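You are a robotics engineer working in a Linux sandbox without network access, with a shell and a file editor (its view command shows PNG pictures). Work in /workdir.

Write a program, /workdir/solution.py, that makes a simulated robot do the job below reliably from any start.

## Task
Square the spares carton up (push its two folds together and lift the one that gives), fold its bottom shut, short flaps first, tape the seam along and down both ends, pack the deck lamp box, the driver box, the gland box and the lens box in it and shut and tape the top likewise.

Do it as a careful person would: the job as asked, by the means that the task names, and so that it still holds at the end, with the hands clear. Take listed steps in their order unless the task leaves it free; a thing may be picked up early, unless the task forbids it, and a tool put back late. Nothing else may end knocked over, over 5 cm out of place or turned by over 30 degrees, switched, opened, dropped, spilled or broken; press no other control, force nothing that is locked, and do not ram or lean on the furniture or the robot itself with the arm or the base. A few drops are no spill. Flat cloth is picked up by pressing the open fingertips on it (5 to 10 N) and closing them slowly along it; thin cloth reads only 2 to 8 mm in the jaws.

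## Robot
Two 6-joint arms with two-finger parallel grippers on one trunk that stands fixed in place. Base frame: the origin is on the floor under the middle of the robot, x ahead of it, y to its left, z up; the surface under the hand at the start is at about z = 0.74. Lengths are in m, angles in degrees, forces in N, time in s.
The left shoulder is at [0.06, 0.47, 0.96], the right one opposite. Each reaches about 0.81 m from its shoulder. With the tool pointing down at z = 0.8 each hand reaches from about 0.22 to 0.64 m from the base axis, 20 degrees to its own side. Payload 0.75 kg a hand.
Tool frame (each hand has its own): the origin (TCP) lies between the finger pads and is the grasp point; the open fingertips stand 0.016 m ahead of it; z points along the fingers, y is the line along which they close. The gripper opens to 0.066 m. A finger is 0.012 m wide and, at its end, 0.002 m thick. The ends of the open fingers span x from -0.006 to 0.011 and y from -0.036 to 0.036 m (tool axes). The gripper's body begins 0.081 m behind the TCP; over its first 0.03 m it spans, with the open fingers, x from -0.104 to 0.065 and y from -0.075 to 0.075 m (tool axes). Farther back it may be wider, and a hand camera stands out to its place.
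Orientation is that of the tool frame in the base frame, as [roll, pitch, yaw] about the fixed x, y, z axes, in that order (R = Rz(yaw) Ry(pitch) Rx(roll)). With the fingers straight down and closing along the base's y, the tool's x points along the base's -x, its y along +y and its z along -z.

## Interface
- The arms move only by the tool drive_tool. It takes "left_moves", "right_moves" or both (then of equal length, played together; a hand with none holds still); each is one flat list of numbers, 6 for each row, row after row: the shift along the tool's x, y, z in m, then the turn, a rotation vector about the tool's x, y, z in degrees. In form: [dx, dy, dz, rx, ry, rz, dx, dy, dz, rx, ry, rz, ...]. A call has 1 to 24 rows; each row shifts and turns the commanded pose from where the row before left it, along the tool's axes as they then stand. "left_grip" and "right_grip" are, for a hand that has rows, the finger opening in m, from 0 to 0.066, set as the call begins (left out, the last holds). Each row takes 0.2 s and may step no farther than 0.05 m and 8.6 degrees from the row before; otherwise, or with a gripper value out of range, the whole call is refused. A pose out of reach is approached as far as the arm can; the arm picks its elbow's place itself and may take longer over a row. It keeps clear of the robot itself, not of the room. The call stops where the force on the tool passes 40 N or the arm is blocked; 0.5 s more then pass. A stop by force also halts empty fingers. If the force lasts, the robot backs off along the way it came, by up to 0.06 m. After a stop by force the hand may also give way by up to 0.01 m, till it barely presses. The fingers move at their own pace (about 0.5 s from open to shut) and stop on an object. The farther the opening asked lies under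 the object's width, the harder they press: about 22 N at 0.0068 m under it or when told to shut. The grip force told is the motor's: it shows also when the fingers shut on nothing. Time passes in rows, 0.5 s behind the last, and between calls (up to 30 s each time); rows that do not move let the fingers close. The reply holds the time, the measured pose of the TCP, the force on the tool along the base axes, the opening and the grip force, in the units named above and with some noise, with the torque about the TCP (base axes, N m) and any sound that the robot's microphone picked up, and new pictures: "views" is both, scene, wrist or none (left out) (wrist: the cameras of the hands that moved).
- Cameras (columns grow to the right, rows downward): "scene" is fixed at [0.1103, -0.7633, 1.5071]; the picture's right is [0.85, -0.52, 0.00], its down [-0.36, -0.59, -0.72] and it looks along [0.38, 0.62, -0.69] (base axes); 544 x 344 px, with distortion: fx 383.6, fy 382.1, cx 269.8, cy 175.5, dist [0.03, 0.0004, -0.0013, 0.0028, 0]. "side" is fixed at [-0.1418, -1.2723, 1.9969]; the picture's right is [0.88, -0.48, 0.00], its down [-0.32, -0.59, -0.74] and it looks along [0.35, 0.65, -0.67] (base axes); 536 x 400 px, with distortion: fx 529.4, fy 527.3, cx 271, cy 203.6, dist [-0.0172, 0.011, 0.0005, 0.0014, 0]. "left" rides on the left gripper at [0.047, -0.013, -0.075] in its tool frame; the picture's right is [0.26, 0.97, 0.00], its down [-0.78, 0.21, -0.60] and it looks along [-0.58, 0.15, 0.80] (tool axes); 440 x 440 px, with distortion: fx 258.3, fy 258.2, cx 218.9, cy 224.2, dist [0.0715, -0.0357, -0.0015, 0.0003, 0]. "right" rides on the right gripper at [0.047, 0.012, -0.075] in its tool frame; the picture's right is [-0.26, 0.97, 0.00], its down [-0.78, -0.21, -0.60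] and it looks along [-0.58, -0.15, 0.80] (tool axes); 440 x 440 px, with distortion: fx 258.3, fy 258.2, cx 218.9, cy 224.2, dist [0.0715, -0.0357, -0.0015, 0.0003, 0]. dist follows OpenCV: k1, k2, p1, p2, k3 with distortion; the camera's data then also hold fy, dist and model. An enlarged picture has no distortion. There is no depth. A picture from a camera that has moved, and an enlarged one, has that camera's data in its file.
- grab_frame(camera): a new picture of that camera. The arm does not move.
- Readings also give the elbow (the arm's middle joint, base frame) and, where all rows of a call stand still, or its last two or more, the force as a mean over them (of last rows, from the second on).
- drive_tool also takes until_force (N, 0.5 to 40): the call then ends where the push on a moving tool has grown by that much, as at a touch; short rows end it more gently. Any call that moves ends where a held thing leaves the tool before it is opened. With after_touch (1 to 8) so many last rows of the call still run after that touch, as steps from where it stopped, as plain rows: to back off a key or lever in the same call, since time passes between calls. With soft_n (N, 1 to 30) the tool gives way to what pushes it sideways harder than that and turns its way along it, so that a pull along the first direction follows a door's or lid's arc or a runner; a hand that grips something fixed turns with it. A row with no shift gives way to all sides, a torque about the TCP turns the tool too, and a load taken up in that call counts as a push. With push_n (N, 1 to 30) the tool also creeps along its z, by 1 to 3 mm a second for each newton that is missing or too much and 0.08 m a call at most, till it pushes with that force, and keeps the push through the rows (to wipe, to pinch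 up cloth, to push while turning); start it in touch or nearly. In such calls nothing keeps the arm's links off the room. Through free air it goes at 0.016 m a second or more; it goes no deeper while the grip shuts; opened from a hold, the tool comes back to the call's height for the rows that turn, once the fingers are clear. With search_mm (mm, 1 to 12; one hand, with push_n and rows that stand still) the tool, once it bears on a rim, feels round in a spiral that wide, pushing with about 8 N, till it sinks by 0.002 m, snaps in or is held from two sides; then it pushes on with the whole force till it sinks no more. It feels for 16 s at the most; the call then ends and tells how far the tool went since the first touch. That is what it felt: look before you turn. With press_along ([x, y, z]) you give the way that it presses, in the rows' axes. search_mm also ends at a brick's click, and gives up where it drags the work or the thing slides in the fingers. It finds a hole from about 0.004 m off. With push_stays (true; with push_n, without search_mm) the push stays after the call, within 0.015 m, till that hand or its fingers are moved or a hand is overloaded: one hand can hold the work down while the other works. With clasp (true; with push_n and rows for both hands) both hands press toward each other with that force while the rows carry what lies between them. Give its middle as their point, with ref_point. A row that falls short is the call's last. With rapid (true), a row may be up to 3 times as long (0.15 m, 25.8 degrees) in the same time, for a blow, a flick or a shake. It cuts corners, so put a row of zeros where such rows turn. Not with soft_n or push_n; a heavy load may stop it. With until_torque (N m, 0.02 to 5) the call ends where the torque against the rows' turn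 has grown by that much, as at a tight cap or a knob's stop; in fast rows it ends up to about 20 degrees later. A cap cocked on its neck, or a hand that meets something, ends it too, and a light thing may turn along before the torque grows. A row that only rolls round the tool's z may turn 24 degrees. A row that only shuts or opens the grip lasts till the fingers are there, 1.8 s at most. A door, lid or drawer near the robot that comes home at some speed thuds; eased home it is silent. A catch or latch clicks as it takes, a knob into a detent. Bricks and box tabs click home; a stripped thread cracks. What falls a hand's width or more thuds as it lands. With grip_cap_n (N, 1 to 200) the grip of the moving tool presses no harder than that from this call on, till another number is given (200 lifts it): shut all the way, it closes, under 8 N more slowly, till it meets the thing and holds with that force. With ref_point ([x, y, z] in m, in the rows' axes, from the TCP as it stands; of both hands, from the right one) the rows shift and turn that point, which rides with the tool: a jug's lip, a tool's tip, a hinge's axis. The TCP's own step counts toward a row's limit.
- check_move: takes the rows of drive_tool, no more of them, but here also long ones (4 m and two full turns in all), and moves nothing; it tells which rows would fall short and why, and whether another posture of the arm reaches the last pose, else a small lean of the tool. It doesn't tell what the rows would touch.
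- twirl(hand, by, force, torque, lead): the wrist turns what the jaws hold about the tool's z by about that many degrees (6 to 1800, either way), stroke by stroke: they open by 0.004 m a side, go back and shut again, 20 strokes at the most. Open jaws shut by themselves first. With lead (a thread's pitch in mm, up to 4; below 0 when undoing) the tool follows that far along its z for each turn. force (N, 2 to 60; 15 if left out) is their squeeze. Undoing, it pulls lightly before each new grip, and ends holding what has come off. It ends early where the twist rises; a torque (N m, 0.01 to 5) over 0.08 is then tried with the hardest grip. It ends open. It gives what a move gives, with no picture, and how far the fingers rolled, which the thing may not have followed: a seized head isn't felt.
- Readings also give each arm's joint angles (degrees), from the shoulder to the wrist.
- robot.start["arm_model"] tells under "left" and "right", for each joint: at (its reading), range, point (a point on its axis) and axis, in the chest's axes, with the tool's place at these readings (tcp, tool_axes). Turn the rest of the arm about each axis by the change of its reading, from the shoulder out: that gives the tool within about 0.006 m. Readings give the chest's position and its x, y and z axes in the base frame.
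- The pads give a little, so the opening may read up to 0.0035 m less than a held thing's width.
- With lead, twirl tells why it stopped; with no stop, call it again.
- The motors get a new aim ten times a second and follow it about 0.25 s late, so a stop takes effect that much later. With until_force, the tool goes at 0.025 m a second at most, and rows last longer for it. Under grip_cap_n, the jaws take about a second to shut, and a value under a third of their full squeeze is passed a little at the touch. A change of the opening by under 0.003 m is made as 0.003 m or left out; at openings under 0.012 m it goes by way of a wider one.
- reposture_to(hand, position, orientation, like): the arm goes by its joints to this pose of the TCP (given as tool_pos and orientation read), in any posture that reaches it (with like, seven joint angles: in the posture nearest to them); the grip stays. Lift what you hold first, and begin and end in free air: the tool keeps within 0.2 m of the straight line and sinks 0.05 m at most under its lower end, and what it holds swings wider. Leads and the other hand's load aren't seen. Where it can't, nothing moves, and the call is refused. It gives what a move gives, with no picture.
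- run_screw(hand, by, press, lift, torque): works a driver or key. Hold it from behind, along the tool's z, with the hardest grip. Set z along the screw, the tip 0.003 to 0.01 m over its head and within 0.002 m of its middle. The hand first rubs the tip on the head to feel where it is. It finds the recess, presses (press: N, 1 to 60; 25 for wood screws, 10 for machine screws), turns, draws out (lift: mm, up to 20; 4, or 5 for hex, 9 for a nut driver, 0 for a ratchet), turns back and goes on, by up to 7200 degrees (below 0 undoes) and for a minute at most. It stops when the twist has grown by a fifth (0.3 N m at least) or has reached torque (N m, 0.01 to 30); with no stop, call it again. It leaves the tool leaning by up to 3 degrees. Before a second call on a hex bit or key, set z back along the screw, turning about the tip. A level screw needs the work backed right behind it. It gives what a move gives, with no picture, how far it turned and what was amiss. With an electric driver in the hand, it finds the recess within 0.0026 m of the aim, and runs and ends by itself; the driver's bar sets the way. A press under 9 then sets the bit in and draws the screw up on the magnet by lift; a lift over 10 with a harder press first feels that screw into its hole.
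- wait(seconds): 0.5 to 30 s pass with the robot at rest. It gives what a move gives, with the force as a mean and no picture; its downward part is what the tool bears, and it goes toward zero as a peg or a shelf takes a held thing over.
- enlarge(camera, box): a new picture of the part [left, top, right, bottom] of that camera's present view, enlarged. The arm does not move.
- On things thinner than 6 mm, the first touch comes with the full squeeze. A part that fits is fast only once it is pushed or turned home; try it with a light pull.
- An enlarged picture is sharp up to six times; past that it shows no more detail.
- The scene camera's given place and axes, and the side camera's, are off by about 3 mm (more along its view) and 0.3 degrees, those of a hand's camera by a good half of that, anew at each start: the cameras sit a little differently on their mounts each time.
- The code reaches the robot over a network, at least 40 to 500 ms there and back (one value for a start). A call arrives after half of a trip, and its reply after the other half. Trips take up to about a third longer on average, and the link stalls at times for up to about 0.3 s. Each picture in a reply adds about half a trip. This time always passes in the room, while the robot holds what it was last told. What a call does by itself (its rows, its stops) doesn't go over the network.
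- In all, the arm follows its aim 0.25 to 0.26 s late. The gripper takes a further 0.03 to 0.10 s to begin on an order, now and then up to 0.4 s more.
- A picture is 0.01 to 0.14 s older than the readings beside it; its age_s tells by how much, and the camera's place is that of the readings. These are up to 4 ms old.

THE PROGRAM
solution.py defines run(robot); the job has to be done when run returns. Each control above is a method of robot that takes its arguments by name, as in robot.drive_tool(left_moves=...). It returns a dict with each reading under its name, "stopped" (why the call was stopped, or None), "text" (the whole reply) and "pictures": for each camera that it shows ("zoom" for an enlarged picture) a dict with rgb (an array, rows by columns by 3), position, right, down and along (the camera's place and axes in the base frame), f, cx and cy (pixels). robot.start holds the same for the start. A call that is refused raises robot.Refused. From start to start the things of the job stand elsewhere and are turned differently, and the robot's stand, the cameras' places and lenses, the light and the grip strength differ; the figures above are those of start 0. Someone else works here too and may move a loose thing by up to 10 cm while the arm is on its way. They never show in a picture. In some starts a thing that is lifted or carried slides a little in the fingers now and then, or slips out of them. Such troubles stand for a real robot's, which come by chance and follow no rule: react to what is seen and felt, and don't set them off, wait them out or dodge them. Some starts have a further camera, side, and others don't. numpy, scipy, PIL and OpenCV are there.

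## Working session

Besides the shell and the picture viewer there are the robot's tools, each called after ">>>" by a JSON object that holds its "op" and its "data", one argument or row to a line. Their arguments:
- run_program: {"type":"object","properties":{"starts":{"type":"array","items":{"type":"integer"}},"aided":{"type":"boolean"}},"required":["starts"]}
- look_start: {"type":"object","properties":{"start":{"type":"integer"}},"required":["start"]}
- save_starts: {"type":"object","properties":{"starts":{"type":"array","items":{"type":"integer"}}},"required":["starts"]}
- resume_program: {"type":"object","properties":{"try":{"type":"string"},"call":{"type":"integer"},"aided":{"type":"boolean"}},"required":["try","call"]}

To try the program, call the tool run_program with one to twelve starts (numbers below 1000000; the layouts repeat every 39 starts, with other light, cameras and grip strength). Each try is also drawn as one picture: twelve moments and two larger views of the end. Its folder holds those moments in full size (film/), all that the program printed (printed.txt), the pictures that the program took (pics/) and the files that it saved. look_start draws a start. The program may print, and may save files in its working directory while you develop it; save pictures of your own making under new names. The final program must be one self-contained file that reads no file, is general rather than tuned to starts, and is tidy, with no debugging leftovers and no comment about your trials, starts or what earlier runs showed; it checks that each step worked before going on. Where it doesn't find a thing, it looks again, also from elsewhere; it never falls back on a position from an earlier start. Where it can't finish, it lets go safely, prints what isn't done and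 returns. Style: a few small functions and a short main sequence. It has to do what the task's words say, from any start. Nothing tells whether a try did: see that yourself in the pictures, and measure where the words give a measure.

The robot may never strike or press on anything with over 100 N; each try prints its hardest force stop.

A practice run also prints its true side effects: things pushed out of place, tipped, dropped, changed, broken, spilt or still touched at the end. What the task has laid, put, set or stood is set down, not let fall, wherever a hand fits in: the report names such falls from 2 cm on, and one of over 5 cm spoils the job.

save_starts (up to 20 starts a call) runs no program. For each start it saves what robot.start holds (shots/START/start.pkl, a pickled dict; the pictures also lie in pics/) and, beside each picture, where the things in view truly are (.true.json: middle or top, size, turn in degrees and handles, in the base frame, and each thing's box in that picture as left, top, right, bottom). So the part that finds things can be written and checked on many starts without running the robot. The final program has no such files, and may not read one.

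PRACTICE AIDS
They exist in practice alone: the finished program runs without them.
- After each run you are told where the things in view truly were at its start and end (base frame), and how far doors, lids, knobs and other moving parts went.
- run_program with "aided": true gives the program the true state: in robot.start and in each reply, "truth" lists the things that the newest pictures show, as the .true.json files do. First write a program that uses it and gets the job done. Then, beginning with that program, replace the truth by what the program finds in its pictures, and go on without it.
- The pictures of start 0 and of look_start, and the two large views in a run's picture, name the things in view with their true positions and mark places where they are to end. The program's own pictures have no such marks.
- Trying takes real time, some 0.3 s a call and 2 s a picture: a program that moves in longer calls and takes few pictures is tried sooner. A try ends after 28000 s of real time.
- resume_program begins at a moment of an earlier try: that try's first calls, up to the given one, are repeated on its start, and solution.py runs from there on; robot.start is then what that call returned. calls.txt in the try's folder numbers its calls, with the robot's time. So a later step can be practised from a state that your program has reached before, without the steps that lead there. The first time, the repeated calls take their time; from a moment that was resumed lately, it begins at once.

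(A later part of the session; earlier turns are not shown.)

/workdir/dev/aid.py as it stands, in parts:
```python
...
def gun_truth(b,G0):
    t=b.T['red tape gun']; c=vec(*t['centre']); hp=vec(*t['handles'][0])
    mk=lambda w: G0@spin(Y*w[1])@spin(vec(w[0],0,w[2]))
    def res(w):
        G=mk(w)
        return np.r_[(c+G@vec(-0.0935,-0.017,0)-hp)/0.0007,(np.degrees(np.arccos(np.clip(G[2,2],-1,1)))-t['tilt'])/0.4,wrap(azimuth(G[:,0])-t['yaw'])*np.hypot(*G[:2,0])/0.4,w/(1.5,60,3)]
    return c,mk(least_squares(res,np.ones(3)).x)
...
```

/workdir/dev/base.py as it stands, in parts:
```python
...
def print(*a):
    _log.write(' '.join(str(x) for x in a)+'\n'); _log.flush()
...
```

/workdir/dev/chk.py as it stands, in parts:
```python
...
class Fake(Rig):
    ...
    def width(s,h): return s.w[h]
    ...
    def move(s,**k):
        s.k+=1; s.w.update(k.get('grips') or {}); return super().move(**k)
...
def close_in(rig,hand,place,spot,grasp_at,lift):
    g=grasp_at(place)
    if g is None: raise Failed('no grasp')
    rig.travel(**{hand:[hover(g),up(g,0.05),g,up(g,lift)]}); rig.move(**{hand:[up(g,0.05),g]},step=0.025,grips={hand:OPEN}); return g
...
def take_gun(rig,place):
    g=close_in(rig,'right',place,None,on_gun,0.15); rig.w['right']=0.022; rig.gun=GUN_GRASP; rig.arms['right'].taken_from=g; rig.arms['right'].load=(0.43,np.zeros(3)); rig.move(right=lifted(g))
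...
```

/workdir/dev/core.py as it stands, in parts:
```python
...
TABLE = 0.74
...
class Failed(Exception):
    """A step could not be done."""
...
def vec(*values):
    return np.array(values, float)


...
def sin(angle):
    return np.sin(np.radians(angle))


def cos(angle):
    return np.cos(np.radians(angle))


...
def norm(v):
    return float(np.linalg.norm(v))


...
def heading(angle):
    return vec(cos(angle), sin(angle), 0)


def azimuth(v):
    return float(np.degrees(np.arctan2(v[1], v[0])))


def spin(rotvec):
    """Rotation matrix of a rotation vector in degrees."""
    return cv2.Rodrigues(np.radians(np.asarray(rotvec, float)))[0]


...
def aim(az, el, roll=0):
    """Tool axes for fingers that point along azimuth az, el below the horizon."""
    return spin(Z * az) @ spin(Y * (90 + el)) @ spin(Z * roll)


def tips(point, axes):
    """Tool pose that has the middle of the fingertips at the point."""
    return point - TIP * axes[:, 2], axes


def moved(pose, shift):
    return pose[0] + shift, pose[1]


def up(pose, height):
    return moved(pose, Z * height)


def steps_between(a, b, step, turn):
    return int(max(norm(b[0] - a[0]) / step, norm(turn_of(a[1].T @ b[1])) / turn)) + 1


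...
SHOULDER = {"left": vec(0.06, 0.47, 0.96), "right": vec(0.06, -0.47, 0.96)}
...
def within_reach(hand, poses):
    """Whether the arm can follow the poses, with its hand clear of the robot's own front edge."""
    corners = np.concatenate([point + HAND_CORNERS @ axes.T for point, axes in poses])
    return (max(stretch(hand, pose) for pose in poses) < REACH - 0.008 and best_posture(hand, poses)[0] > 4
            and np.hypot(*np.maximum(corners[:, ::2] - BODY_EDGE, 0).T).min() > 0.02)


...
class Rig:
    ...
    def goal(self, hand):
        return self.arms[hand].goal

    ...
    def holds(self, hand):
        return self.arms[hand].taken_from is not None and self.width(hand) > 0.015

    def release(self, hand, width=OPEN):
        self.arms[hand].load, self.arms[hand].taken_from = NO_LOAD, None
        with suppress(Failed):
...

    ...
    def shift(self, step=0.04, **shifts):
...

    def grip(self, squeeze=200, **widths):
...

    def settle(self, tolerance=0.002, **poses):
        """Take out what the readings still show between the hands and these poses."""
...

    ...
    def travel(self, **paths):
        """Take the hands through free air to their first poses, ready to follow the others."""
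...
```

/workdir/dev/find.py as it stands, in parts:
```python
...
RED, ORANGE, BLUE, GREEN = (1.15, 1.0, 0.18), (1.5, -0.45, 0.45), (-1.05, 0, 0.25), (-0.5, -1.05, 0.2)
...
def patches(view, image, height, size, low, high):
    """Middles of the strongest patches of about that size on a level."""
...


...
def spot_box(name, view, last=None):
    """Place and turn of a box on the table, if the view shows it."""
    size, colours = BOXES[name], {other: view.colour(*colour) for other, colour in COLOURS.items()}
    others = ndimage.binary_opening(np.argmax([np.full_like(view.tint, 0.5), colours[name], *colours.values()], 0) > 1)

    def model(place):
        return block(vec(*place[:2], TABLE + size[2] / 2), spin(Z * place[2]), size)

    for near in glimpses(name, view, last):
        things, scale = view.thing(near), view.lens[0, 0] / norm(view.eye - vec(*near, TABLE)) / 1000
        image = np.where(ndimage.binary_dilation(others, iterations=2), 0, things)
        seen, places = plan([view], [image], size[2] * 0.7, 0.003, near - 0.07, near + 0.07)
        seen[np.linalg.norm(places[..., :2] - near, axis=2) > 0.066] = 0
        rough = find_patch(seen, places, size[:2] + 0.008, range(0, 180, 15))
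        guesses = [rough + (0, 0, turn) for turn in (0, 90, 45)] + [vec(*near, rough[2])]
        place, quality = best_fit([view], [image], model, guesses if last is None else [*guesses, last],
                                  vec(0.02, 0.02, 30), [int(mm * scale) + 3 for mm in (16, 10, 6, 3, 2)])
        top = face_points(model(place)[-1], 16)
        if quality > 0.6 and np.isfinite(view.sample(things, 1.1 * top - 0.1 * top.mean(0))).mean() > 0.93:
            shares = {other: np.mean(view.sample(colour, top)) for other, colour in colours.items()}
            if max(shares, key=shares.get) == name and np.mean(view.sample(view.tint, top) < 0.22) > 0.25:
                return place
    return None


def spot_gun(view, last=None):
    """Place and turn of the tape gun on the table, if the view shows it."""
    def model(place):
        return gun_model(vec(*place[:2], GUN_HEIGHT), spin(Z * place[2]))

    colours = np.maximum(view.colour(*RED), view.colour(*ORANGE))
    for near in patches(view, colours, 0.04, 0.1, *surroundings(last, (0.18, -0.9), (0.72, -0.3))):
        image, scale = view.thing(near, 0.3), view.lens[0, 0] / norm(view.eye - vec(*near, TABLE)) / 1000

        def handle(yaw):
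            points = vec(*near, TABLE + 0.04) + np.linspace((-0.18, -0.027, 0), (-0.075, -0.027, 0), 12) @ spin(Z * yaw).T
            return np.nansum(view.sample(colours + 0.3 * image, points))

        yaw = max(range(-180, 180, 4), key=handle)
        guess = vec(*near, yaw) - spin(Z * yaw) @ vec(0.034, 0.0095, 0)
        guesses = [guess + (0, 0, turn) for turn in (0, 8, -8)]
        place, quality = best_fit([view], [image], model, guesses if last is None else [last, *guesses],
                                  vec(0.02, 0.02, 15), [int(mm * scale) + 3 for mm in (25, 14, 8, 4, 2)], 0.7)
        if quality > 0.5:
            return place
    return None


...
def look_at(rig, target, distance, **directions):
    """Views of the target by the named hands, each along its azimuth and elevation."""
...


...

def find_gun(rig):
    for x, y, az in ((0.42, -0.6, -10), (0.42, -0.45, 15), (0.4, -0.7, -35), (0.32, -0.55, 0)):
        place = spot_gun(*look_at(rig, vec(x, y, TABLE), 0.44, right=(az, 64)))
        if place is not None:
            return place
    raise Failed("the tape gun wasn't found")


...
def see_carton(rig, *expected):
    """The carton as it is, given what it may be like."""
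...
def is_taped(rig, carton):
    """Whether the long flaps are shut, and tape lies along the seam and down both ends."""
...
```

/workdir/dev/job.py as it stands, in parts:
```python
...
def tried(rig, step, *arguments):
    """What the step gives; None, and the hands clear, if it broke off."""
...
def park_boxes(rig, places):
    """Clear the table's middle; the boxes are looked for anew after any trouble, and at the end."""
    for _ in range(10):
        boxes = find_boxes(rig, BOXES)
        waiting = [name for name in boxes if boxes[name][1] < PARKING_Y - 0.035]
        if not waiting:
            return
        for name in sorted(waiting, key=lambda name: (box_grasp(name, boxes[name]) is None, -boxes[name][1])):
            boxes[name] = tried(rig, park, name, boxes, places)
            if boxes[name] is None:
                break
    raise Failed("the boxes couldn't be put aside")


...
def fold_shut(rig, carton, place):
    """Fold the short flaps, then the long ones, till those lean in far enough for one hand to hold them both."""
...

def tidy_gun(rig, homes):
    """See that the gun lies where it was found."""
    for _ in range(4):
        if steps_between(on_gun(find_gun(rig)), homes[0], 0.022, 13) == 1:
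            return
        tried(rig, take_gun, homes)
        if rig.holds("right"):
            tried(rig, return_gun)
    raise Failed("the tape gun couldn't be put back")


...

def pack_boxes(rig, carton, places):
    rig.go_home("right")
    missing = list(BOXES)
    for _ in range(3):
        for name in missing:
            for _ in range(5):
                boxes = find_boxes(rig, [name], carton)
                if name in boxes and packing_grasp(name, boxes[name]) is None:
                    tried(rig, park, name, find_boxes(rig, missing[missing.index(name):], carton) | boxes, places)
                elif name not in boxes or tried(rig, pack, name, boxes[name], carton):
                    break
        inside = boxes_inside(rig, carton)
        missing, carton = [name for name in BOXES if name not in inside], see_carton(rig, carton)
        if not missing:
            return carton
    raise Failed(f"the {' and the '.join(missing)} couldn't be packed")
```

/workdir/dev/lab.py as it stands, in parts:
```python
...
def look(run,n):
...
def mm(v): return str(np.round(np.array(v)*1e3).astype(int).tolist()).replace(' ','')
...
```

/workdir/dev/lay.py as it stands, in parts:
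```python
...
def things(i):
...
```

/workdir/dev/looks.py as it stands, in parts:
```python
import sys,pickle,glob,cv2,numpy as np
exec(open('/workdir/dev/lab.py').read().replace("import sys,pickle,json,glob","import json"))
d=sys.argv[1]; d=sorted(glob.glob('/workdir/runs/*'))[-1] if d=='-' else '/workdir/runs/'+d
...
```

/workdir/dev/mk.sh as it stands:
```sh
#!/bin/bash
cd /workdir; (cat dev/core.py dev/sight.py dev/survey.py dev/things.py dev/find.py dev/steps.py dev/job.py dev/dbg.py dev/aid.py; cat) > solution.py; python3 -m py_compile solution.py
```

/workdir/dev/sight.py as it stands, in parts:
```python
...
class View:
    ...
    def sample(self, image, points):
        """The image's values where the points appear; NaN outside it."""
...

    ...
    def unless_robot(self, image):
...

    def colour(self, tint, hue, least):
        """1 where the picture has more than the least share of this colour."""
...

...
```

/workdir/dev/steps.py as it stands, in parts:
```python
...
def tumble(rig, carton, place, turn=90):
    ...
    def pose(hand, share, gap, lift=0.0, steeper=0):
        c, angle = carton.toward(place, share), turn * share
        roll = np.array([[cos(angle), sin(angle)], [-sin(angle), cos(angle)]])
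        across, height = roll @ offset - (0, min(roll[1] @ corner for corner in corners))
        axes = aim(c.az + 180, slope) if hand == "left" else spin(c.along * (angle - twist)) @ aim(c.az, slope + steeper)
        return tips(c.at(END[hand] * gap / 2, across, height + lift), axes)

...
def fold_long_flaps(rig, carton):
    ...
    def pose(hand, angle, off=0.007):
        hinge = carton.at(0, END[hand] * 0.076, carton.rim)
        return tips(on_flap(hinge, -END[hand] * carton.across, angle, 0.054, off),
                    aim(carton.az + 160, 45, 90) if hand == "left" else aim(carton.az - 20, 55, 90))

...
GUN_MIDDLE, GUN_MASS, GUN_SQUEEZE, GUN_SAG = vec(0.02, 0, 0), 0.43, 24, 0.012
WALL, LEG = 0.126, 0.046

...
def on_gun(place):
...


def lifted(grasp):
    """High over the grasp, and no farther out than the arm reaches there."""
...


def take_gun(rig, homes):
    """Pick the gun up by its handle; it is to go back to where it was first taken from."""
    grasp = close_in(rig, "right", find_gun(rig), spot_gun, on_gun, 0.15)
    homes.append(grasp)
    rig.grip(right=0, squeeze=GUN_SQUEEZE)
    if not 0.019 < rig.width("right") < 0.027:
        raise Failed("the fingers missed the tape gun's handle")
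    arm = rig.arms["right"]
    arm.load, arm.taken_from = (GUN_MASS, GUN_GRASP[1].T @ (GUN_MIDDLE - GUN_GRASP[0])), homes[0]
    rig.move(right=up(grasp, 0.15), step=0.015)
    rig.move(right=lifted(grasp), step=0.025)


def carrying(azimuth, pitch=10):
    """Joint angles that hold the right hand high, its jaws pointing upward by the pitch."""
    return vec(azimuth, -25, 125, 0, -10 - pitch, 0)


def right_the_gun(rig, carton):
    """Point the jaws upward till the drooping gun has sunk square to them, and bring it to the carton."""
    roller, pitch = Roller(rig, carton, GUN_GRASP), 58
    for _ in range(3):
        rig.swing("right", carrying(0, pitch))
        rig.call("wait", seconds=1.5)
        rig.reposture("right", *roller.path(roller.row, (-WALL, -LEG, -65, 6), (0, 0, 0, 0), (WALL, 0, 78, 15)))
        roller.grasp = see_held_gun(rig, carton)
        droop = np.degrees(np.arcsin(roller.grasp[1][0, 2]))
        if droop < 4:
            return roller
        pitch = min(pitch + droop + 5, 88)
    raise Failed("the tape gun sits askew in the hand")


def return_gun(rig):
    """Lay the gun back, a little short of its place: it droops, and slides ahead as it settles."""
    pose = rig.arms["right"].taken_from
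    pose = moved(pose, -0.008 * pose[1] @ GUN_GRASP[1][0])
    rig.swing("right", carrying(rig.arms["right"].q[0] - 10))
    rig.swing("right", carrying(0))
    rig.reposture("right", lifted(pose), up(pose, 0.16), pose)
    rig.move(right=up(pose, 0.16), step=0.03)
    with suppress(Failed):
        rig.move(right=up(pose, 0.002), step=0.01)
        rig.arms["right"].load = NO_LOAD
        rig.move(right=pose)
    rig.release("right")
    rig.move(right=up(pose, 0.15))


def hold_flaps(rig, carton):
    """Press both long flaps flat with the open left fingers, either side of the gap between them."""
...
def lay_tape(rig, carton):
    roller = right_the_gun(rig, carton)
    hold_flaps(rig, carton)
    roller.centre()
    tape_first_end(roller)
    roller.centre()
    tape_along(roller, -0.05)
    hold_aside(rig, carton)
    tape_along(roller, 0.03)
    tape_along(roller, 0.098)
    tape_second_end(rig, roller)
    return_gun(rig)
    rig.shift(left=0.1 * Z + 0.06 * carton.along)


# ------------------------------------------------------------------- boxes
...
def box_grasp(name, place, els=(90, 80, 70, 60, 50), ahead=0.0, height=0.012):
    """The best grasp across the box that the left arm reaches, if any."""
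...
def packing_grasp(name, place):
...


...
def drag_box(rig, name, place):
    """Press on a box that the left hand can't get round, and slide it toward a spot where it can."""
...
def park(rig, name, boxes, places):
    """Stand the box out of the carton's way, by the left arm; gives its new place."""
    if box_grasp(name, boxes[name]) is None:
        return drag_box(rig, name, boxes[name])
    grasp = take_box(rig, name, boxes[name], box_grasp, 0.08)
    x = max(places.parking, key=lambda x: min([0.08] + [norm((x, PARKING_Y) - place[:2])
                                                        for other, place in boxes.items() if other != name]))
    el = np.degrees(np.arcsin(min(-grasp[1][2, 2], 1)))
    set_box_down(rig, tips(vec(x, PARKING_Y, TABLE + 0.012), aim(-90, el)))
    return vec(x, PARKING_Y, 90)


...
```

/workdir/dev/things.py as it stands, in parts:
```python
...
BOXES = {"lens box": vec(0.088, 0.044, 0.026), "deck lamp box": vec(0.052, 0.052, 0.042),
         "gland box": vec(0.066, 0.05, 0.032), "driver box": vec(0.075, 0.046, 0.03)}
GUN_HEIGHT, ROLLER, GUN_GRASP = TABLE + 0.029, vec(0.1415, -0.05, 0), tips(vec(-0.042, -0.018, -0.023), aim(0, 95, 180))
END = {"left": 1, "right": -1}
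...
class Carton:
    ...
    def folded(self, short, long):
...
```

View /workdir/pics/t.png

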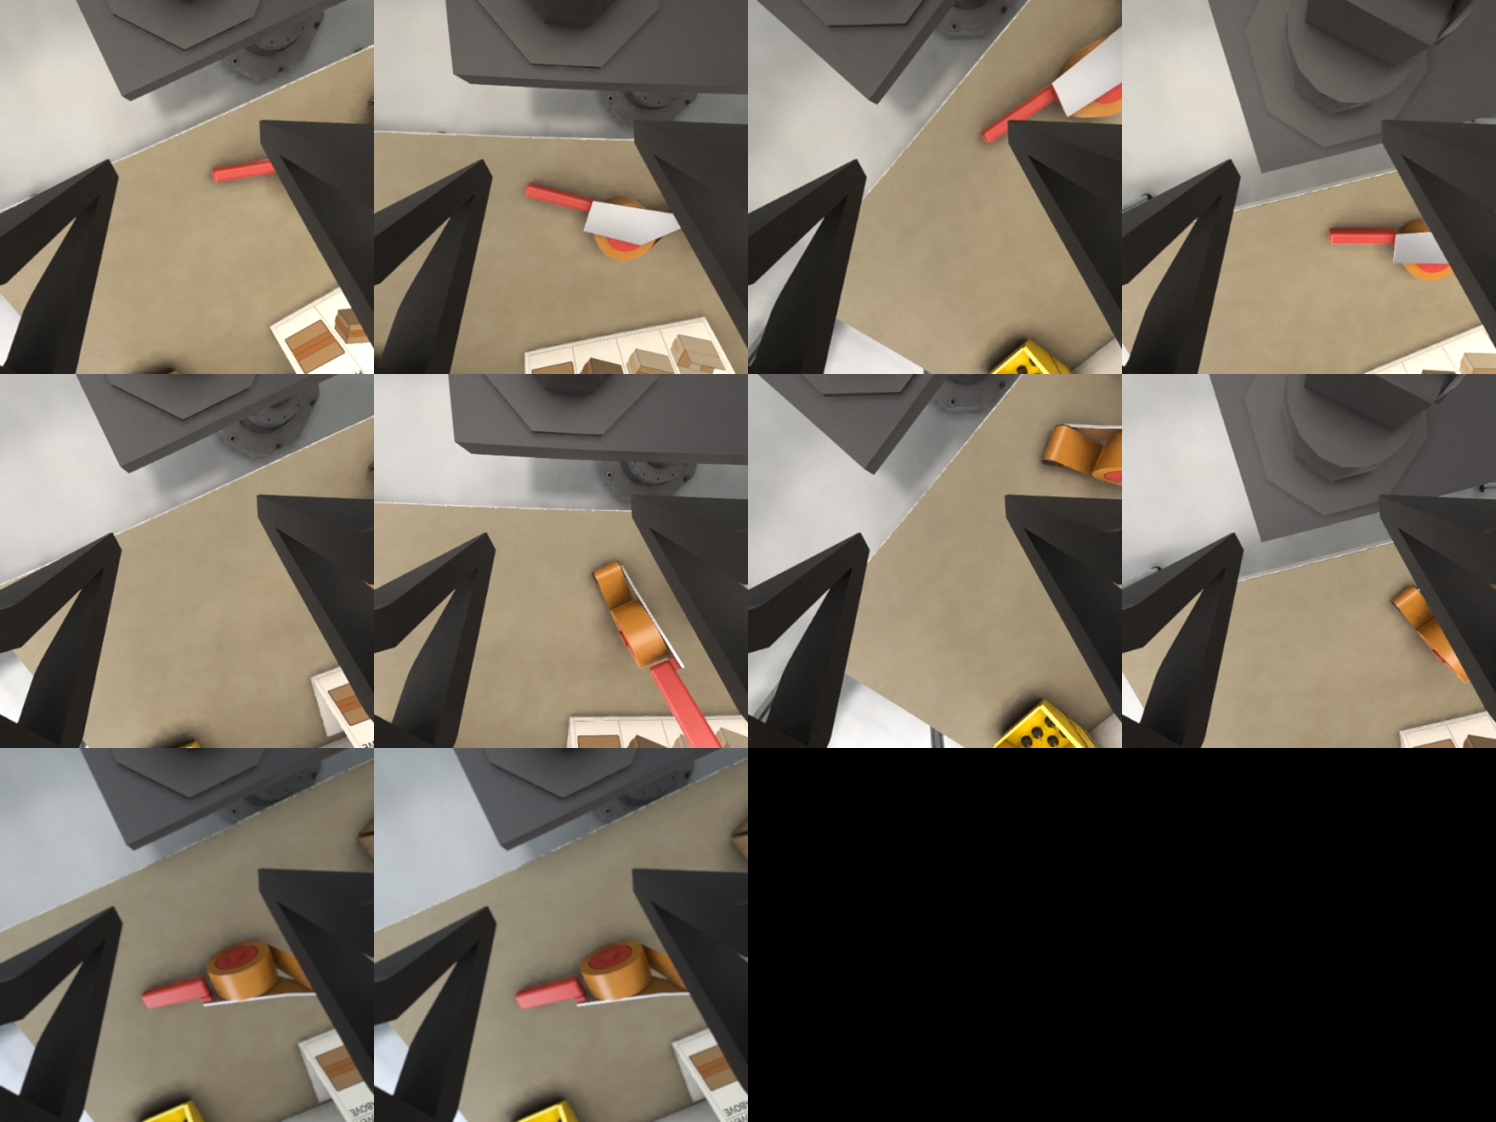

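```bash
cd /workdir; for s in 41 44 42; do echo "--- $s"; grep -n "NONE\|CLEAR\|>#\|==\|hover" runs/078_start$s/log.txt | tail -14 | cut -c1-140; done; echo; grep -h "gun#" runs/07*/log.txt | grep -v hover | grep -v NONE | sed 's/.* q\([0-9.]*\) err/\1/' | sort -n | awk '{printf "%s %s %s; ", $1,$2,$3}' | cut -c1-900; echo; grep -h "gun#" runs/07*/log.txt | grep hover | sed 's/.* q\([0-9.]*\).*/\1/' | sort -n | tr '\n' ' '; cat dev/chk.py | head -120; cat /tmp/c1.py
```

```text
--- 41
49:  box#97 lens hover [534,-23] 97 q0.98 err [-1,-3] 0 t0
50:  CLEAR a thing is no longer where it was seen
55: >#102 t160 park lens box
56:  box#104 lens hover [534,-22] 97 q0.98 err [-1,-2] 0 t0
57:  CLEAR a thing is no longer where it was seen
62: >#109 t172 park lens box
63:  box#111 lens hover [534,-22] 97 q0.98 err [-1,-2] 0 t0
64:  CLEAR a thing is no longer where it was seen
69: >#116 t184 park lens box
70:  box#118 lens hover [534,-22] 97 q0.98 err [-1,-2] 0 t0
71:  CLEAR a thing is no longer where it was seen
76: >#123 t195 park lens box
77:  box#125 lens hover [534,-22] 97 q0.98 err [-1,-2] 0 t0
78:  CLEAR a thing is no longer where it was seen
--- 44
50:  box#79 deck hover [485,-56] 88 q0.95 err [7,-7] -0 t0
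51:  CLEAR a thing is no longer where it was seen
57: >#83 t163 park deck lamp box
58:  box#85 deck hover [485,-56] 88 q0.92 err [7,-7] -0 t0
59:  CLEAR a thing is no longer where it was seen
65: >#89 t174 park deck lamp box
66:  box#91 deck hover [484,-57] 88 q0.92 err [6,-8] 0 t0
67:  CLEAR a thing is no longer where it was seen
72: >#96 t188 park deck lamp box
73:  box#98 deck hover [484,-56] 88 q0.89 err [6,-7] 0 t0
74:  CLEAR a thing is no longer where it was seen
79: >#103 t202 park deck lamp box
80:  box#105 deck hover [485,-56] 88 q0.96 err [7,-7] -0 t0
81:  CLEAR a thing is no longer where it was seen
--- 42
159:  box#492 lens hover NONE [0.44, 0.283, 0.753]
160:  CLEAR a thing is no longer where it was seen
162: >#497 t943 pack lens box
163:  box#499 lens hover [443,289] 90 q0.98 err [3,6] 0 t0
165:  CLEAR a move was cut short (stopped in row 7 (left hand): the held thing left the tool; the commanded pose is now the measured one)
167: >#508 t962 pack lens box
168:  box#510 lens hover NONE [0.423, 0.272, 0.753]
169:  CLEAR a thing is no longer where it was seen
171: >#515 t973 pack lens box
172:  box#517 lens hover NONE [0.423, 0.272, 0.753]
173:  CLEAR a thing is no longer where it was seen
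175: >#522 t985 pack lens box
176:  box#524 lens hover NONE [0.423, 0.272, 0.753]
177:  CLEAR a thing is no longer where it was seen

0.50 [35,28] 43; 0.50 [7,-10] -20; 0.51 [297,-241] -50; 0.57 [296,-245] -42; 0.57 [297,-244] -43; 0.64 [-68,-8] -20; 0.65 [-69,-8] -20; 0.65 [-69,-8] -20; 0.75 [5,1] 0; 0.76 [-7,-1] -1; 0.78 [-2,1] -1; 0.78 [-7,-1] -2; 0.80 [-2,1] -1; 0.80 [-3,1] -1; 0.80 [-7,-2] -1; 0.80 [-7,-2] -1; 0.84 [-1,1] -1; 0.84 [7,0] -0; 0.86 [7,1] 0; 0.87 [4,-4] -0; 0.87 [4,-4] -1; 0.87 [7,1] -0; 0.87 [8,1] -1; 0.88 [3,1] -1; 0.88 [3,1] -1; 0.88 [4,-5] -1; 0.89 [-1,-3] -0; 0.89 [-5,1] -0; 0.89 [-5,1] -0; 0.89 [-6,1] -0; 0.89 [-9,-6] -1; 0.89 [-9,-6] -1; 0.89 [-9,-6] -1; 0.89 [1,2] 0; 0.89 [3,-1] -1; 0.89 [3,1] -1; 0.89 [4,-5] -1; 0.90 [-1,-2] -1; 0.90 [-1,-3] -1; 0.90 [-1,-3] -1; 0.90 [-3,1] 1; 0.90 [-4,0] 1; 0.90 [-8,-6] -0; 0.90 [-8,-6] -0; 0.90 [-8,-6] -1; 0.90 [-9,-5] -1; 0.90 [-9,-6] -1; 0.90 [-9,-6] -1; 0.90 [-9,-6] -1; 0.90 [0,-2] -1; 0.90 [0,-3] -1; 0.90 [2,-1] -1; 0.90 [3,-1] -1; 0.90 [3,0] -1; 0.91 [

0.12 0.14 0.15 0.15 0.20 0.35 0.55 0.57 0.58 0.58 0.64 0.69 0.71 0.72 0.72 0.73 0.73 0.73 0.73 0.73 0.73 0.73 0.74 0.74 0.74 0.74 0.74 0.74 0.74 0.74 0.75 0.75 0.75 0.76 0.76 0.76 0.76 0.77 0.78 0.78 0.78 import sys
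for f in ('core','sight','survey','things','find','steps','job','body'): exec(open('/workdir/dev/%s.py'%f).read())
sys.path.insert(0,'/workdir/dev'); from lay import things
from scipy.spatial import cKDTree
np.set_printoptions(precision=3,suppress=True,linewidth=170)
class R0:
    class Refused(Exception): pass
_HP={}
def hp(w):
    w=round(w,3)
    if w not in _HP: _HP[w]=hand_points(w,0.012)
    return _HP[w]
def ring(c,r,h):
    return np.array([[c[0]+r*cos(a),c[1]+r*sin(a),z] for a in range(0,360,20) for z in (-h,0,h)])
GUNP=np.vstack([ring((0.034,0.0095),0.053,0.027),ring((0.1415,-0.05),0.011,0.027),box_points((-0.1535,-0.024,-0.029,-0.007,-0.017,0.017),0.015),box_points((0.08,0.14,-0.05,-0.02,-0.027,0.027),0.015)])
def capsule(a,b,r):
    d=unit(b-a); e=unit(np.cross(d,vec(0.3,0.2,0.9))); f=np.cross(d,e)
    return np.array([a+(b-a)*s+r*(e*cos(k)+f*sin(k)) for s in np.linspace(0,1,14) for k in range(0,360,45)])
def boxdist(P,c,R,half):
    d=np.abs((P-c)@R)-half
    return (np.linalg.norm(np.maximum(d,0),axis=1)+np.minimum(d.max(1),0)).min()
class Fake(Rig):
    def __init__(s):
        s.robot=R0; s.arms={}; s.w={h:OPEN for h in HANDS}; s.S=[]; s.gun=None; s.t=0; s.obs={}; s.k=0; s.notes=[]
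        for h in HANDS:
            a=Arm.__new__(Arm); a.hand=h; a.load=NO_LOAD; a.taken_from=None; a.errors=np.zeros(12); a.way=np.zeros(6); a.sure=True
            a.q=best_posture(h,[HOME[h]])[1]; a.sent=a.command(HOME[h],a.q); s.arms[h]=a
        s.heard='rip'; s.reading={'stopped':None,'text':'','right_gripper_force':27}
    def at(s,h): return s.goal(h)
    def force(s,h): return np.zeros(3)
    def width(s,h): return s.w[h]
    def rec(s,q=None):
        qq={h:s.arms[h].q.copy() for h in HANDS}; qq.update(q or {})
        s.S.append((qq,dict(s.w),s.gun if s.arms['right'].load[0] else None,s.k))
    def rows_to(s,c): s.rec(); return super().rows_to(c)
    def move(s,**k):
        s.k+=1; s.w.update(k.get('grips') or {}); return super().move(**k)
    def strain(s,h): return vec(max(0.752+0.016-s.goal(h)[0][2],0)/0.004,0)
    def call(s,name,**k):
        if name=='drive_tool': s.t+=0.8+0.2*max(len(v) for n,v in k.items() if 'moves' in n)/6
        if name=='wait': s.t+=k['seconds']
        if name=='reposture_to':
            h=k['hand']; q=np.delete(k['like'],2); q0=s.arms[h].q; s.k+=1; s.t+=3; s.notes.append('jump %s k%d %s'%(h[0],s.k,(q-q0).round()))
            for x in np.linspace(q0,q,int(np.abs(q-q0).max()/6)+2): s.rec({h:x})
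        return s.reading
    def report(s,tag,obs={},show=True,lim=0.02):
        res={}
        def put(n,v,k):
            if n not in res or v<res[n][0]: res[n]=(v,k)
        for q,w,gun,k in s.S:
            PP={}
            for h in HANDS:
                e,wr,p,_,_,R=chain(h,q[h]); H=hp(w[h]); body=H[:,2]<-0.03
                parts={h[0].upper()+'tip':H[~body]@R.T+p,h[0].upper()+'hand':H[body]@R.T+p,h[0].upper()+'arm':np.vstack([capsule(e,wr,0.04),capsule((e+SHOULDER[h])/2,e,0.04)])}
                if h=='right' and gun is not None: parts['gun']=((GUNP-gun[0])@gun[1])@R.T+p
                PP[h]=parts
                put(h[0]+' joint',min((q[h]-JOINT_LOW).min(),(JOINT_HIGH-q[h]).min())/1000,k); put(h[0]+' reach',REACH-norm(wr-SHOULDER[h]),k)
                for n,pts in parts.items():
                    put(n+'-table',pts[:,2].min()-TABLE,k)
                    put(n+'-platform',boxdist(pts,vec(-0.12,0,0.79),np.eye(3),vec(0.3,0.65,0.04)),k)
                    for on,bs in obs.items():
                        for b in bs: put(n+'-'+on,boxdist(pts,*b),k)
            for ln,lp in PP['left'].items():
                tr=cKDTree(lp)
                for rn,rp in PP['right'].items(): put(ln+'/'+rn,tr.query(rp)[0].min(),k)
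        o=['%s %.0f@%d'%(n,v*1e3,k) for n,(v,k) in res.items() if v<lim]
        if show: print('%-10s t%.0f'%(tag,s.t),'; '.join(o),*s.notes)
        s.S=[]; s.k=0; s.t=0; s.notes=[]; return res
def leaflet(x=0.465,y=-0.242,yaw=-7.3):
    R=spin(Z*yaw)@spin(Y*30); return [(vec(x,y,TABLE)+R@vec(0.02,0,0.15),R,vec(0.02,0.21,0.15))]
def static(b,h,poses,gun=None):
    m,q=best_posture(h,poses)
    if m==-360: return False
    b.gun=gun; b.arms['right'].load=(0.43,np.zeros(3)) if gun else NO_LOAD
    for p in poses: q=nearest_posture(h,p,q); b.rec({h:q})
    return m
def solid(c,h,half_w=0.077,w0=0): return [(c.at(0,w0,h/2),np.column_stack([c.along,-c.across,Z]),vec(0.113,half_w,h/2))]
def shell(c,lo,hi,ends=True):
    R=np.column_stack([c.along,-c.across,Z]); m=(lo+hi)/2; hh=(hi-lo)/2
    return [(c.at(0,s*0.086,m),R,vec(0.113,0.012,hh)) for s in (1,-1)]+[(c.at(s*0.122,0,m),R,vec(0.012,0.076,hh)) for s in (1,-1) if ends]
PARKED=[(vec(0.4,0.285,0.761),np.eye(3),vec(0.15,0.044,0.021))]
HELD=[(vec(-0.048,-0.018,-0.008),aim(0,105,180))]
def see_held_gun(rig,c):
    rig.travel(left=[nearest_viewing_pose('left',rig.at("right")[0]-0.04*Z,c.az+180,35,0.45)]); rig.gun=HELD[0]; return rig.gun
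def close_in(rig,hand,place,spot,grasp_at,lift):
    g=grasp_at(place)
    if g is None: raise Failed('no grasp')
    rig.travel(**{hand:[hover(g),up(g,0.05),g,up(g,lift)]}); rig.move(**{hand:[up(g,0.05),g]},step=0.025,grips={hand:OPEN}); return g
def take_box(rig,name,place,grasp_at,lift):
    g=close_in(rig,'left',place,None,partial(grasp_at,name),lift); rig.w['left']=BOXES[name][1]; rig.move(left=up(g,lift)); return g
def take_gun(rig,place):
    g=close_in(rig,'right',place,None,on_gun,0.15); rig.w['right']=0.022; rig.gun=GUN_GRASP; rig.arms['right'].taken_from=g; rig.arms['right'].load=(0.43,np.zeros(3)); rig.move(right=lifted(g))
def watch(b,c): b.travel(**{h:[nearest_viewing_pose(h,c.at(0,0,0.1),58*MIRROR[h],50,0.43)] for h in HANDS}); b.w={h:OPEN for h in HANDS}
def log(*a): pass
Roller.place=lambda s:(max(s.row[0]-0.008,-0.126),max(s.row[1],0.005) if abs(s.row[0])<0.11 and abs(s.row[2])<20 else s.row[1])
_go=Roller.go
def _go2(s,*r,**k):
    if s.row[0]>0.105 and s.row[2]>70 and s.row[1]<0:
        s.rig.gun=(s.rig.gun[0],spin(Z*15)@HELD[0][1]); s.rig.w['right']=0.022+(0.005 if s.row[0]<0.095 else 0)
    _go(s,*r,**k); return s.row[0]>-0.118
Roller.go=_go2
_hf=hold_flaps
def hold_flaps(r,c):
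    try: _hf(r,c)
    except Failed: pass
def off_seam(v,c,p): return 0.0
Fake.look=lambda s,c:None
def watch_tape(b,c):
    P={'left':nearest_viewing_pose('left',c.at(0,0,c.rim),c.az-180,45,0.44),'right':nearest_viewing_pose('right',c.at(0,0,c.rim),c.az-10,45,0.44)}
    for h,p in P.items():
        d=c.at(0,0,c.rim)-(p[0]+p[1]@vec(0.047,0.012*MIRROR[h],-0.075)); b.notes.append('%s az%+.0f el%.0f d%.2f'%(h,wrap(azimuth(d)-c.az,180),np.degrees(np.arcsin(-unit(d)[2])),norm(d)))
    b.travel(**{h:[p] for h,p in P.items()})
exec(open('/workdir/dev/chk.py').read())
e=float(sys.argv[1]); P=Places(e)
b=Fake(); O={'boxes':PARKED}
if e<0.19: O['leaf']=leaflet()
def do(tag,f,*a,**obs):
    try: f(b,*a)
    except Failed as e: print(tag,'FAILED',e,'k',b.k)
    b.notes=[n.split('[')[0] for n in b.notes]; b.report(tag,{**O,**obs},lim=0.012) if b.S else 0
A=Carton(LYING,*P.squaring,-90); do('watch',watch,A); do('square',square_up,A);do('watch',watch,A); do('tumble',tumble,A,P.bottom_up)
B=Carton(BOTTOM_UP,*P.bottom_up); do('watch',watch,B,c=solid(B,0.254))
do('slide',slide,B,P.taping); B=Carton(BOTTOM_UP,*P.taping); do('watch',watch,B,c=solid(B,0.254))
def seam(b,B):
    G=vec(0.26+e,-0.6,15); take_gun(b,G); lay_tape(b,B)
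def shut(B):
    do('short',fold_short_flaps,B,c=shell(B,0,B.rim+0.076,False)); do('watch',watch,B,c=solid(B,B.rim+0.076))
    do('long',fold_long_flaps,B,c=solid(B,B.rim)); do('watch',watch,B,c=solid(B,B.rim+0.054))
    do('tape',seam,B); do('watch',watch,B,c=solid(B,B.rim)); do('watch_tape',watch_tape,B,c=solid(B,B.rim))
shut(B)
do('tumble',tumble,B,P.on_side); C=Carton(ON_SIDE,*P.on_side); do('watch',watch,C,c=solid(C,0.154,0.09,-0.037))
do('tumble',tumble,C,P.upright); D=Carton(UPRIGHT,*P.upright); do('watch',watch,D,c=solid(D,0.18)); do('slide',slide,D,P.packing); D=Carton(UPRIGHT,*P.packing); do('watch',watch,D,c=solid(D,0.18))
b.travel(right=[HOME['right']]); O={}
def pk(b,n,*a): b.travel(left=[nearest_viewing_pose('left',vec(0.36,0.25,TABLE),-45,62,0.48)]); pack(b,n,*a)
for n,x in zip(BOXES,P.parking[0]+vec(0,0.24,0.08,0.16)): do('pack',pk,n,vec(x,0.285,90),D,wall=shell(D,0,0.103),flap=shell(D,0.103,0.179))
for az,el in ((-60, 88), (-20, 82), (-80, 80)):
    v=nearest_viewing_pose('left',D.at(0,0,0.03),az,el,0.44); print('inside',v[0]+v[1]@vec(0.047,-0.013,-0.075)-D.at(0,0,0.03))
do('watch',watch,D,c=solid(D,0.18))
do('slide',slide,D,P.taping); D=Carton(UPRIGHT,*P.taping); do('watch',watch,D,c=solid(D,0.18))
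shut(D)
```

```bash
cd /workdir/dev; for f in core find steps job things; do cp $f.py ${f}_078.py; done; python3 - <<'E'
import re
def sub(f,a,b,n=1):
    s=open(f).read(); assert s.count(a)>=1,(f,a); open(f,'w').write(s.replace(a,b) if n==0 else s.replace(a,b,n))
# long flaps
sub('steps.py',"""-END[hand] * carton.across, angle, 0.054, off),""","""-END[hand] * carton.across, angle, 0.047 if hand == "left" else 0.053, off),""")
# carry a turned carton
sub('steps.py',"""        axes = aim(c.az + 180, slope) if hand == "left" else spin(c.along * (angle - twist)) @ aim(c.az, slope + steeper)
""","""        axes = (aim(c.az + 180, slope) if hand == "left"
                else spin(c.along * (angle - twist)) @ aim(c.az if turn else min(c.az, 105), slope + steeper))
""")
# hover look
sub('find.py',""".mean() > 0.93:
            shares = {other: np.mean(view.sample(colour, top))""",""".mean() > (0.93 if last is None else 0.7):
            shares = {other: np.nanmean(view.sample(colour, top))""")
sub('find.py',"        if quality > 0.5:\n            return place","        if quality > (0.68 if last is None else 0.5):\n            return place")
sub('find.py','''def find_gun(rig):
    for x, y, az in ((0.42, -0.6, -10), (0.42, -0.45, 15), (0.4, -0.7, -35), (0.32, -0.55, 0)):
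        place = spot_gun(*look_at(rig, vec(x, y, TABLE), 0.44, right=(az, 64)))
        if place is not None:
            return place
    raise Failed("the tape gun wasn't found")
''','''def gun_views(rig):
    """Views of the table to the right of the carton."""
    for x, y, az in ((0.42, -0.6, -10), (0.44, -0.36, 25), (0.4, -0.7, -35), (0.3, -0.5, 0), (0.58, -0.5, 0)):
        yield look_at(rig, vec(x, y, TABLE), 0.44, right=(az, 64))[0]


def find_gun(rig):
    """Place and turn of the tape gun, if it lies on its side plate."""
    return next((place for place in map(spot_gun, gun_views(rig)) if place is not None), None)


def carved(views, colour, places):
    """Which places have the colour in all the views that show them, and in two at least."""
    values = np.array([view.sample(view.unless_robot(view.colour(*colour)), places) for view in views])
    return ~(values < 0.5).any(0) & ((values >= 0.5).sum(0) > 1)


def spot_handle(views, near):
    """The free end of the gun's handle and its direction toward the roll, however the gun lies."""
    places = vec(*near, TABLE) + np.moveaxis(np.mgrid[-0.22:0.22:0.005, -0.22:0.22:0.005, 0.008:0.3:0.005], 0, -1)
    labels, roll = ndimage.label(carved(views, RED, places))[0], places[carved(views, ORANGE, places)]
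    for label in np.flatnonzero(np.bincount(labels.ravel()) > 120)[1:]:
        points = places[labels == label]
        middle, (spreads, axes) = points.mean(0), np.linalg.eigh(np.cov(points.T))
        beyond = (roll[np.linalg.norm(roll - middle, axis=1) < 0.19] - middle) @ axes[:, 2]
        if 0.024 < np.sqrt(spreads[2]) < 0.055 and spreads[2] > 3 * spreads[1] and abs(axes[2, 2]) < 0.8 and len(beyond) > 200:
            axis = axes[:, 2] * np.sign(np.median(beyond))
            return middle + axis * np.percentile((points - middle) @ axis, 2), axis
    return None


def find_handle(rig):
    for view in gun_views(rig):
        for near in patches(view, view.colour(*RED), 0.04, 0.06, (0.15, -0.95), (0.8, 0)):
            target = vec(*near, TABLE + 0.04)
            out = azimuth(target - SHOULDER["right"])
            with suppress(Failed):
                views = [look_at(rig, target, 0.46, right=(out + turn, el))[0] for turn, el in ((-50, 55), (0, 82), (50, 55))]
                if handle := spot_handle(views, near):
                    return handle
    raise Failed("the tape gun wasn't found")
''')
sub('steps.py','''def take_gun(rig, homes):
    """Pick the gun up by its handle; it is to go back to where it was first taken from."""
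    grasp = close_in(rig, "right", find_gun(rig), spot_gun, on_gun, 0.15)''','''def take_gun(rig, place, homes):
    """Pick the gun up by its handle; it is to go back to where it was first taken from."""
    grasp = close_in(rig, "right", place, spot_gun, on_gun, 0.15)''')
sub('steps.py','''    rig.move(right=lifted(grasp), step=0.025)

''','''    rig.move(right=lifted(grasp), step=0.025)


def fetching_way(end, axis, home):
    """Poses that grasp a fallen gun by its handle's end, lift it till it hangs, and lay it at home, turned over."""
    ahead, point = home[1] @ GUN_GRASP[1][0], end + 0.03 * axis
    point[2] = max(point[2] - 0.012, TABLE + 0.005)
    nose = vec(*home[0][:2], TABLE) + 0.195 * ahead
    for aside, el, turn, roll in itertools.product((0, 20, -20), (90, 110, 70, 125, 55), (0, 25, -25), (0, 180)):
        grasp = tips(point, spin(heading(azimuth(axis)) * aside) @ aim(azimuth(axis), el, roll))
        az = azimuth(ahead) + turn
        arc = [(nose + HANG * (Z * cos(angle) - heading(az) * sin(angle)) + 0.03 * sin(angle) * Z,
                aim(az + 180, 140 - angle * 5 / 9, roll)) for angle in np.linspace(18, 90, 7)]
        high = lifted(grasp)[0]
        way = [up(grasp, 0.12), grasp, up(grasp, 0.1), (vec(*high[:2], TABLE + HANG + 0.05), aim(azimuth(axis), 90, roll)),
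               up(arc[0], 0.06), *arc]
        if within_reach("right", way):
            return way, heading(az)
    raise Failed("the fallen tape gun is out of reach")


def fetch_gun(rig, home):
    """Bring a fallen gun home and turn it over; if it stood on edge, tip it onto a side."""
    way, ahead = fetching_way(*find_handle(rig), home)
    rig.travel(right=way)
    rig.move(right=way[1], step=0.02)
    rig.settle(right=way[1])
    rig.grip(right=0, squeeze=GUN_SQUEEZE)
    if not 0.018 < rig.width("right") < 0.042:
        raise Failed("the fingers missed the tape gun's handle")
    if rig.width("right") > 0.028:
        way.append((way[-1][0] + 0.01 * Z, spin(ahead * 45) @ way[-1][1]))
    for poses, share in ((way[2:3], 0.5), (way[3:6], 1), (way[6:], 0.5)):
        rig.arms["right"].load = (share * GUN_MASS, vec(0, 0, 0))
        with suppress(Failed):
            if rig.width("right") > 0.015:
                rig.move(right=poses, step=0.015, turn=5)
    rig.release("right")
    back = moved(rig.goal("right"), -0.045 * ahead + 0.02 * Z)
    rig.move(right=[back, up(back, 0.15)], step=0.02)

''')
sub('steps.py',"WALL, LEG = 0.126, 0.046","WALL, LEG, HANG = 0.126, 0.046, 0.277")
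sub('steps.py','''    rig.shift(left=0.1 * Z + 0.06 * carton.along)
''','''    rig.shift(left=0.1 * Z + 0.06 * carton.along)
    return True
''')
s=open('job.py').read(); a=s.index('def tidy_gun'); b=s.index('def pack_boxes')
s=s[:a]+'''def hold_gun(rig, homes):
    """Take the gun up; one that has fallen badly is first fetched home and turned onto its side plate."""
    misses = 0
    for _ in range(10):
        place = find_gun(rig)
        if homes and (place is None or misses > 1):
            tried(rig, fetch_gun, homes[0])
            misses = 0
        elif place is not None:
            tried(rig, take_gun, place, homes)
            misses += 1
        if rig.holds("right"):
            return
    raise Failed("the tape gun couldn't be picked up")


def tidy_gun(rig, homes):
    """See that the gun lies where it was found."""
    for _ in range(4):
        place = find_gun(rig)
        if place is not None and steps_between(on_gun(place), homes[0], 0.022, 13) == 1:
            return
        hold_gun(rig, homes)
        tried(rig, return_gun)
    raise Failed("the tape gun couldn't be put back")


def tape(rig, carton, place):
    homes = []
    for _ in range(5):
        hold_gun(rig, homes)
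        expected = [carton.folded(88, 90), carton.folded(85, 45)][::1 if tried(rig, lay_tape, carton) else -1]
        tidy_gun(rig, homes)
        carton = see_carton(rig, *expected)
        if is_taped(rig, carton):
            return carton
        carton = fold_shut(rig, carton, place)
    raise Failed("the seam couldn't be taped")


'''+s[b:]
open('job.py','w').write(s)
# boxes near the reach limit
sub('steps.py','''def take_box(''','''def surely_reached(grasp_at, name, place):
    """Whether the box can be grasped, even if a closer look shows it a little elsewhere."""
    out = azimuth(place - SHOULDER["left"])
    return all(grasp_at(name, place + 0.018 * heading(out + turn)) is not None for turn in (0, 90, 180, 270))


def take_box(''')
sub('steps.py',"""    if box_grasp(name, boxes[name]) is None:
        return drag_box""","""    if not surely_reached(box_grasp, name, boxes[name]):
        return drag_box""")
E
cat lay.py | head -30; cat > /tmp/c2.py <<'E'
exec(open('/workdir/dev/chk.py').read())
import inspect
print([ (round(x,3),[n[0] for n in BOXES if not surely_reached(packing_grasp,n,vec(x,0.285,90))]) for x in np.arange(0.285,0.61,0.04)])
E
python3 /tmp/c2.py
```

```text
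import json,glob,numpy as np,cv2,pickle
def things(i):
    T={}
    for f in glob.glob(f'/workdir/shots/{i}/pics/*.true.json'):
        for t in json.load(open(f))['things']: T[t['name']]=t
    return T
if __name__=='__main__':
    names=set()
    ims=[]
    for i in range(39):
        T=things(i); names|=set(T)
        S=230; im=np.full((int(.95*S),int(1.35*S*0.66/0.66)-60,3),255,np.uint8)
        def px(x,y): return (int((0.38-y)*200),int((1.0-x)*200))
        im=np.full((200,240,3),255,np.uint8)
        def rect(c,sx,sy,yaw,col):
            a=np.radians(yaw); e=np.array([np.cos(a),np.sin(a)]); f=np.array([-e[1],e[0]])
            P=[np.array(c[:2])+e*sx/2*s+f*sy/2*t for s,t in((1,1),(1,-1),(-1,-1),(-1,1))]
            cv2.polylines(im,[np.array([px(*p) for p in P])],True,col,1)
        for n,t in T.items():
            if n=='spares carton':
                a=np.radians(t['yaw']); c=np.array(t['centre'][:2])+0.075*np.array([np.cos(a),np.sin(a)])
                rect(c,0.37,0.25,t['yaw'],(0,100,200)); rect(t['centre'],0.22,0.25,t['yaw'],(0,100,200))
            elif 'size' in t and 'centre' in t: rect(t['centre'],t['size'][0],t['size'][1],t['yaw'],(0,0,255) if 'gun' in n else (200,0,0) if 'box' in n else (0,150,0))
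        for y in(.47,-.47): cv2.circle(im,px(0.06,y),4,(0,0,0),-1)
        cv2.circle(im,px(0.4,0),1,(0,0,0),-1)
        cv2.putText(im,str(i),(2,12),0,0.45,(0,0,0),1); cv2.rectangle(im,(0,0),(239,199),(128,128,128))
        ims.append(im)
    ims+= [ims[0]*0]*3
    cv2.imwrite('/workdir/pics/t.png',np.vstack([np.hstack(ims[i:i+7]) for i in range(0,42,7)]))
    print(names)
[(np.float64(0.285), []), (np.float64(0.325), []), (np.float64(0.365), []), (np.float64(0.405), []), (np.float64(0.445), []), (np.float64(0.485), []), (np.float64(0.525), []), (np.float64(0.565), []), (np.float64(0.605), [])]
```

```bash
cd /workdir/dev; python3 - <<'E'
s=open('job.py').read()
s=s.replace("if name in boxes and packing_grasp(name, boxes[name]) is None:","if name in boxes and not surely_reached(packing_grasp, name, boxes[name]):")
s=s.replace("key=lambda name: (box_grasp(name, boxes[name]) is None, -boxes[name][1])","key=lambda name: (not surely_reached(box_grasp, name, boxes[name]), -boxes[name][1])")
open('job.py','w').write(s)
E
cat > /tmp/c2.py <<'E'
exec(open('/workdir/dev/chk.py').read())
def drag_ok(n,p):
    b=Fake()
    try: drag_box(b,n,p); return True
    except Failed: return False
for i in range(39):
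    T=things(i); o=[]
    for n in BOXES:
        if n not in T: o.append(n[:4]+'?'); continue
        t=T[n]; p=vec(*t['centre'][:2],t['yaw']+(90 if n=='gland box' else 0))
        if not surely_reached(box_grasp,n,p): o.append('%s%s%s%s'%(n[:4],mm(p[:2]),'' if box_grasp(n,p) is None else ' marginal','' if drag_ok(n,p) else ' NODRAG'))
    if o: print(i,*o)
for x in np.arange(0.18,0.76,0.04):
    print('%.2f'%x,''.join((lambda k,d:('#' if k==4 else str(k) if d else '!') )(sum(surely_reached(box_grasp,'lens box',vec(x,y,a)) for a in (0,45,90,135)),drag_ok('lens box',vec(x,y,0))) for y in np.arange(0.4,-0.33,-0.04)))
E
time python3 /tmp/c2.py
cat > /tmp/s2.py <<'E'
exec(open('/workdir/dev/lab.py').read())
import time
for r,ns in (('078_start0',(241,243,245,247)),('078_start14',(218,220,222,224))):
    vs=[look(r,n) for n in ns]; t=vs[-1][1]['T']['red tape gun']; print(t['centre'],t['handles'],t['yaw'],t['tilt'])
    for v,_ in vs: print('  ',patches(v,v.colour(*RED),0.04,0.06,(0.15,-0.95),(0.8,0)).tolist())
    t0=time.time(); print(spot_handle([v for v,_ in vs],t['centre'][:2]),time.time()-t0)
E
python3 /tmp/s2.py
```

```text
[0.391, -0.381, 0.767] [[0.352, -0.468, 0.761]] 76.0 176
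   [[0.3450000000000002, -0.48499999999999954]]
   [[0.3500000000000002, -0.46999999999999953], [0.4400000000000003, -0.3549999999999994]]
   [[0.3550000000000002, -0.4499999999999995], [0.4350000000000003, -0.35999999999999943]]
   [[0.3450000000000002, -0.4649999999999995], [0.4450000000000003, -0.3499999999999994]]
(array([ 0.465, -0.329,  0.75 ]), array([-0.538, -0.496,  0.681])) 0.4104323387145996
[0.479, -0.319, 0.827] [[0.523, -0.296, 0.908]] -153.0 90
   []
   [[0.7050000000000005, -0.15999999999999925], [0.4800000000000003, -0.3449999999999994]]
   [[0.4500000000000003, -0.35999999999999943]]
   [[0.4850000000000003, -0.3399999999999994]]
None 0.35134053230285645Traceback (most recent call last):
  File "/tmp/c2.py", line 11, in <module>
    if not surely_reached(box_grasp,n,p): o.append('%s%s%s%s'%(n[:4],mm(p[:2]),'' if box_grasp(n,p) is None else ' marginal','' if drag_ok(n,p) else ' NODRAG'))
                                                                     ^^
NameError: name 'mm' is not defined

real	0m0.391s
user	0m0.517s
sys	0m0.058s
```

```bash
cd /workdir/dev; echo 'def mm(v): return str(np.round(np.array(v)*1e3).astype(int).tolist()).replace(" ","")' >> chk.py; time python3 /tmp/c2.py
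```

```text
0 lens[571,65] marginal
1 glan[535,-132]
2 lens[535,-20]
4 lens[514,25]
5 lens[565,36] deck[478,-49] marginal driv[442,-151]
6 lens[574,-11]
7 lens[612,-73]
10 lens[590,64]
12 lens[536,-48] marginal
13 lens[658,187]
14 driv[596,-51]
15 driv[539,-14]
16 driv[544,-16]
17 lens[412,-80] driv[225,43]
19 glan[559,-107]
27 deck[609,-85] driv[578,134]
28 deck[541,-61]
29 lens[241,115]
31 driv[559,-7]
32 lens[511,32]
33 lens[545,29]
34 lens[631,69] marginal
35 lens[571,34]
37 lens[534,94] marginal
38 lens[546,-49] deck[509,-122] glan[220,60]
0.18 !!!!!!!!!!!!!!!!!!!
0.22 011111111110!!00000
0.26 222222232222!!00000
0.30 ############2110000
0.34 ############2200000
0.38 ###########32200000
0.42 ##########332100000
0.46 #########3321000000
0.50 ########33310000000
0.54 #######332100000000
0.58 ######3221000000000
0.62 ####222210000000000
0.66 332222200!!!0000000
0.70 22222000!!!!!000000
0.74 11000!!!!!!!!!!0000
real	0m34.720s
user	0m34.860s
sys	0m0.048s
```

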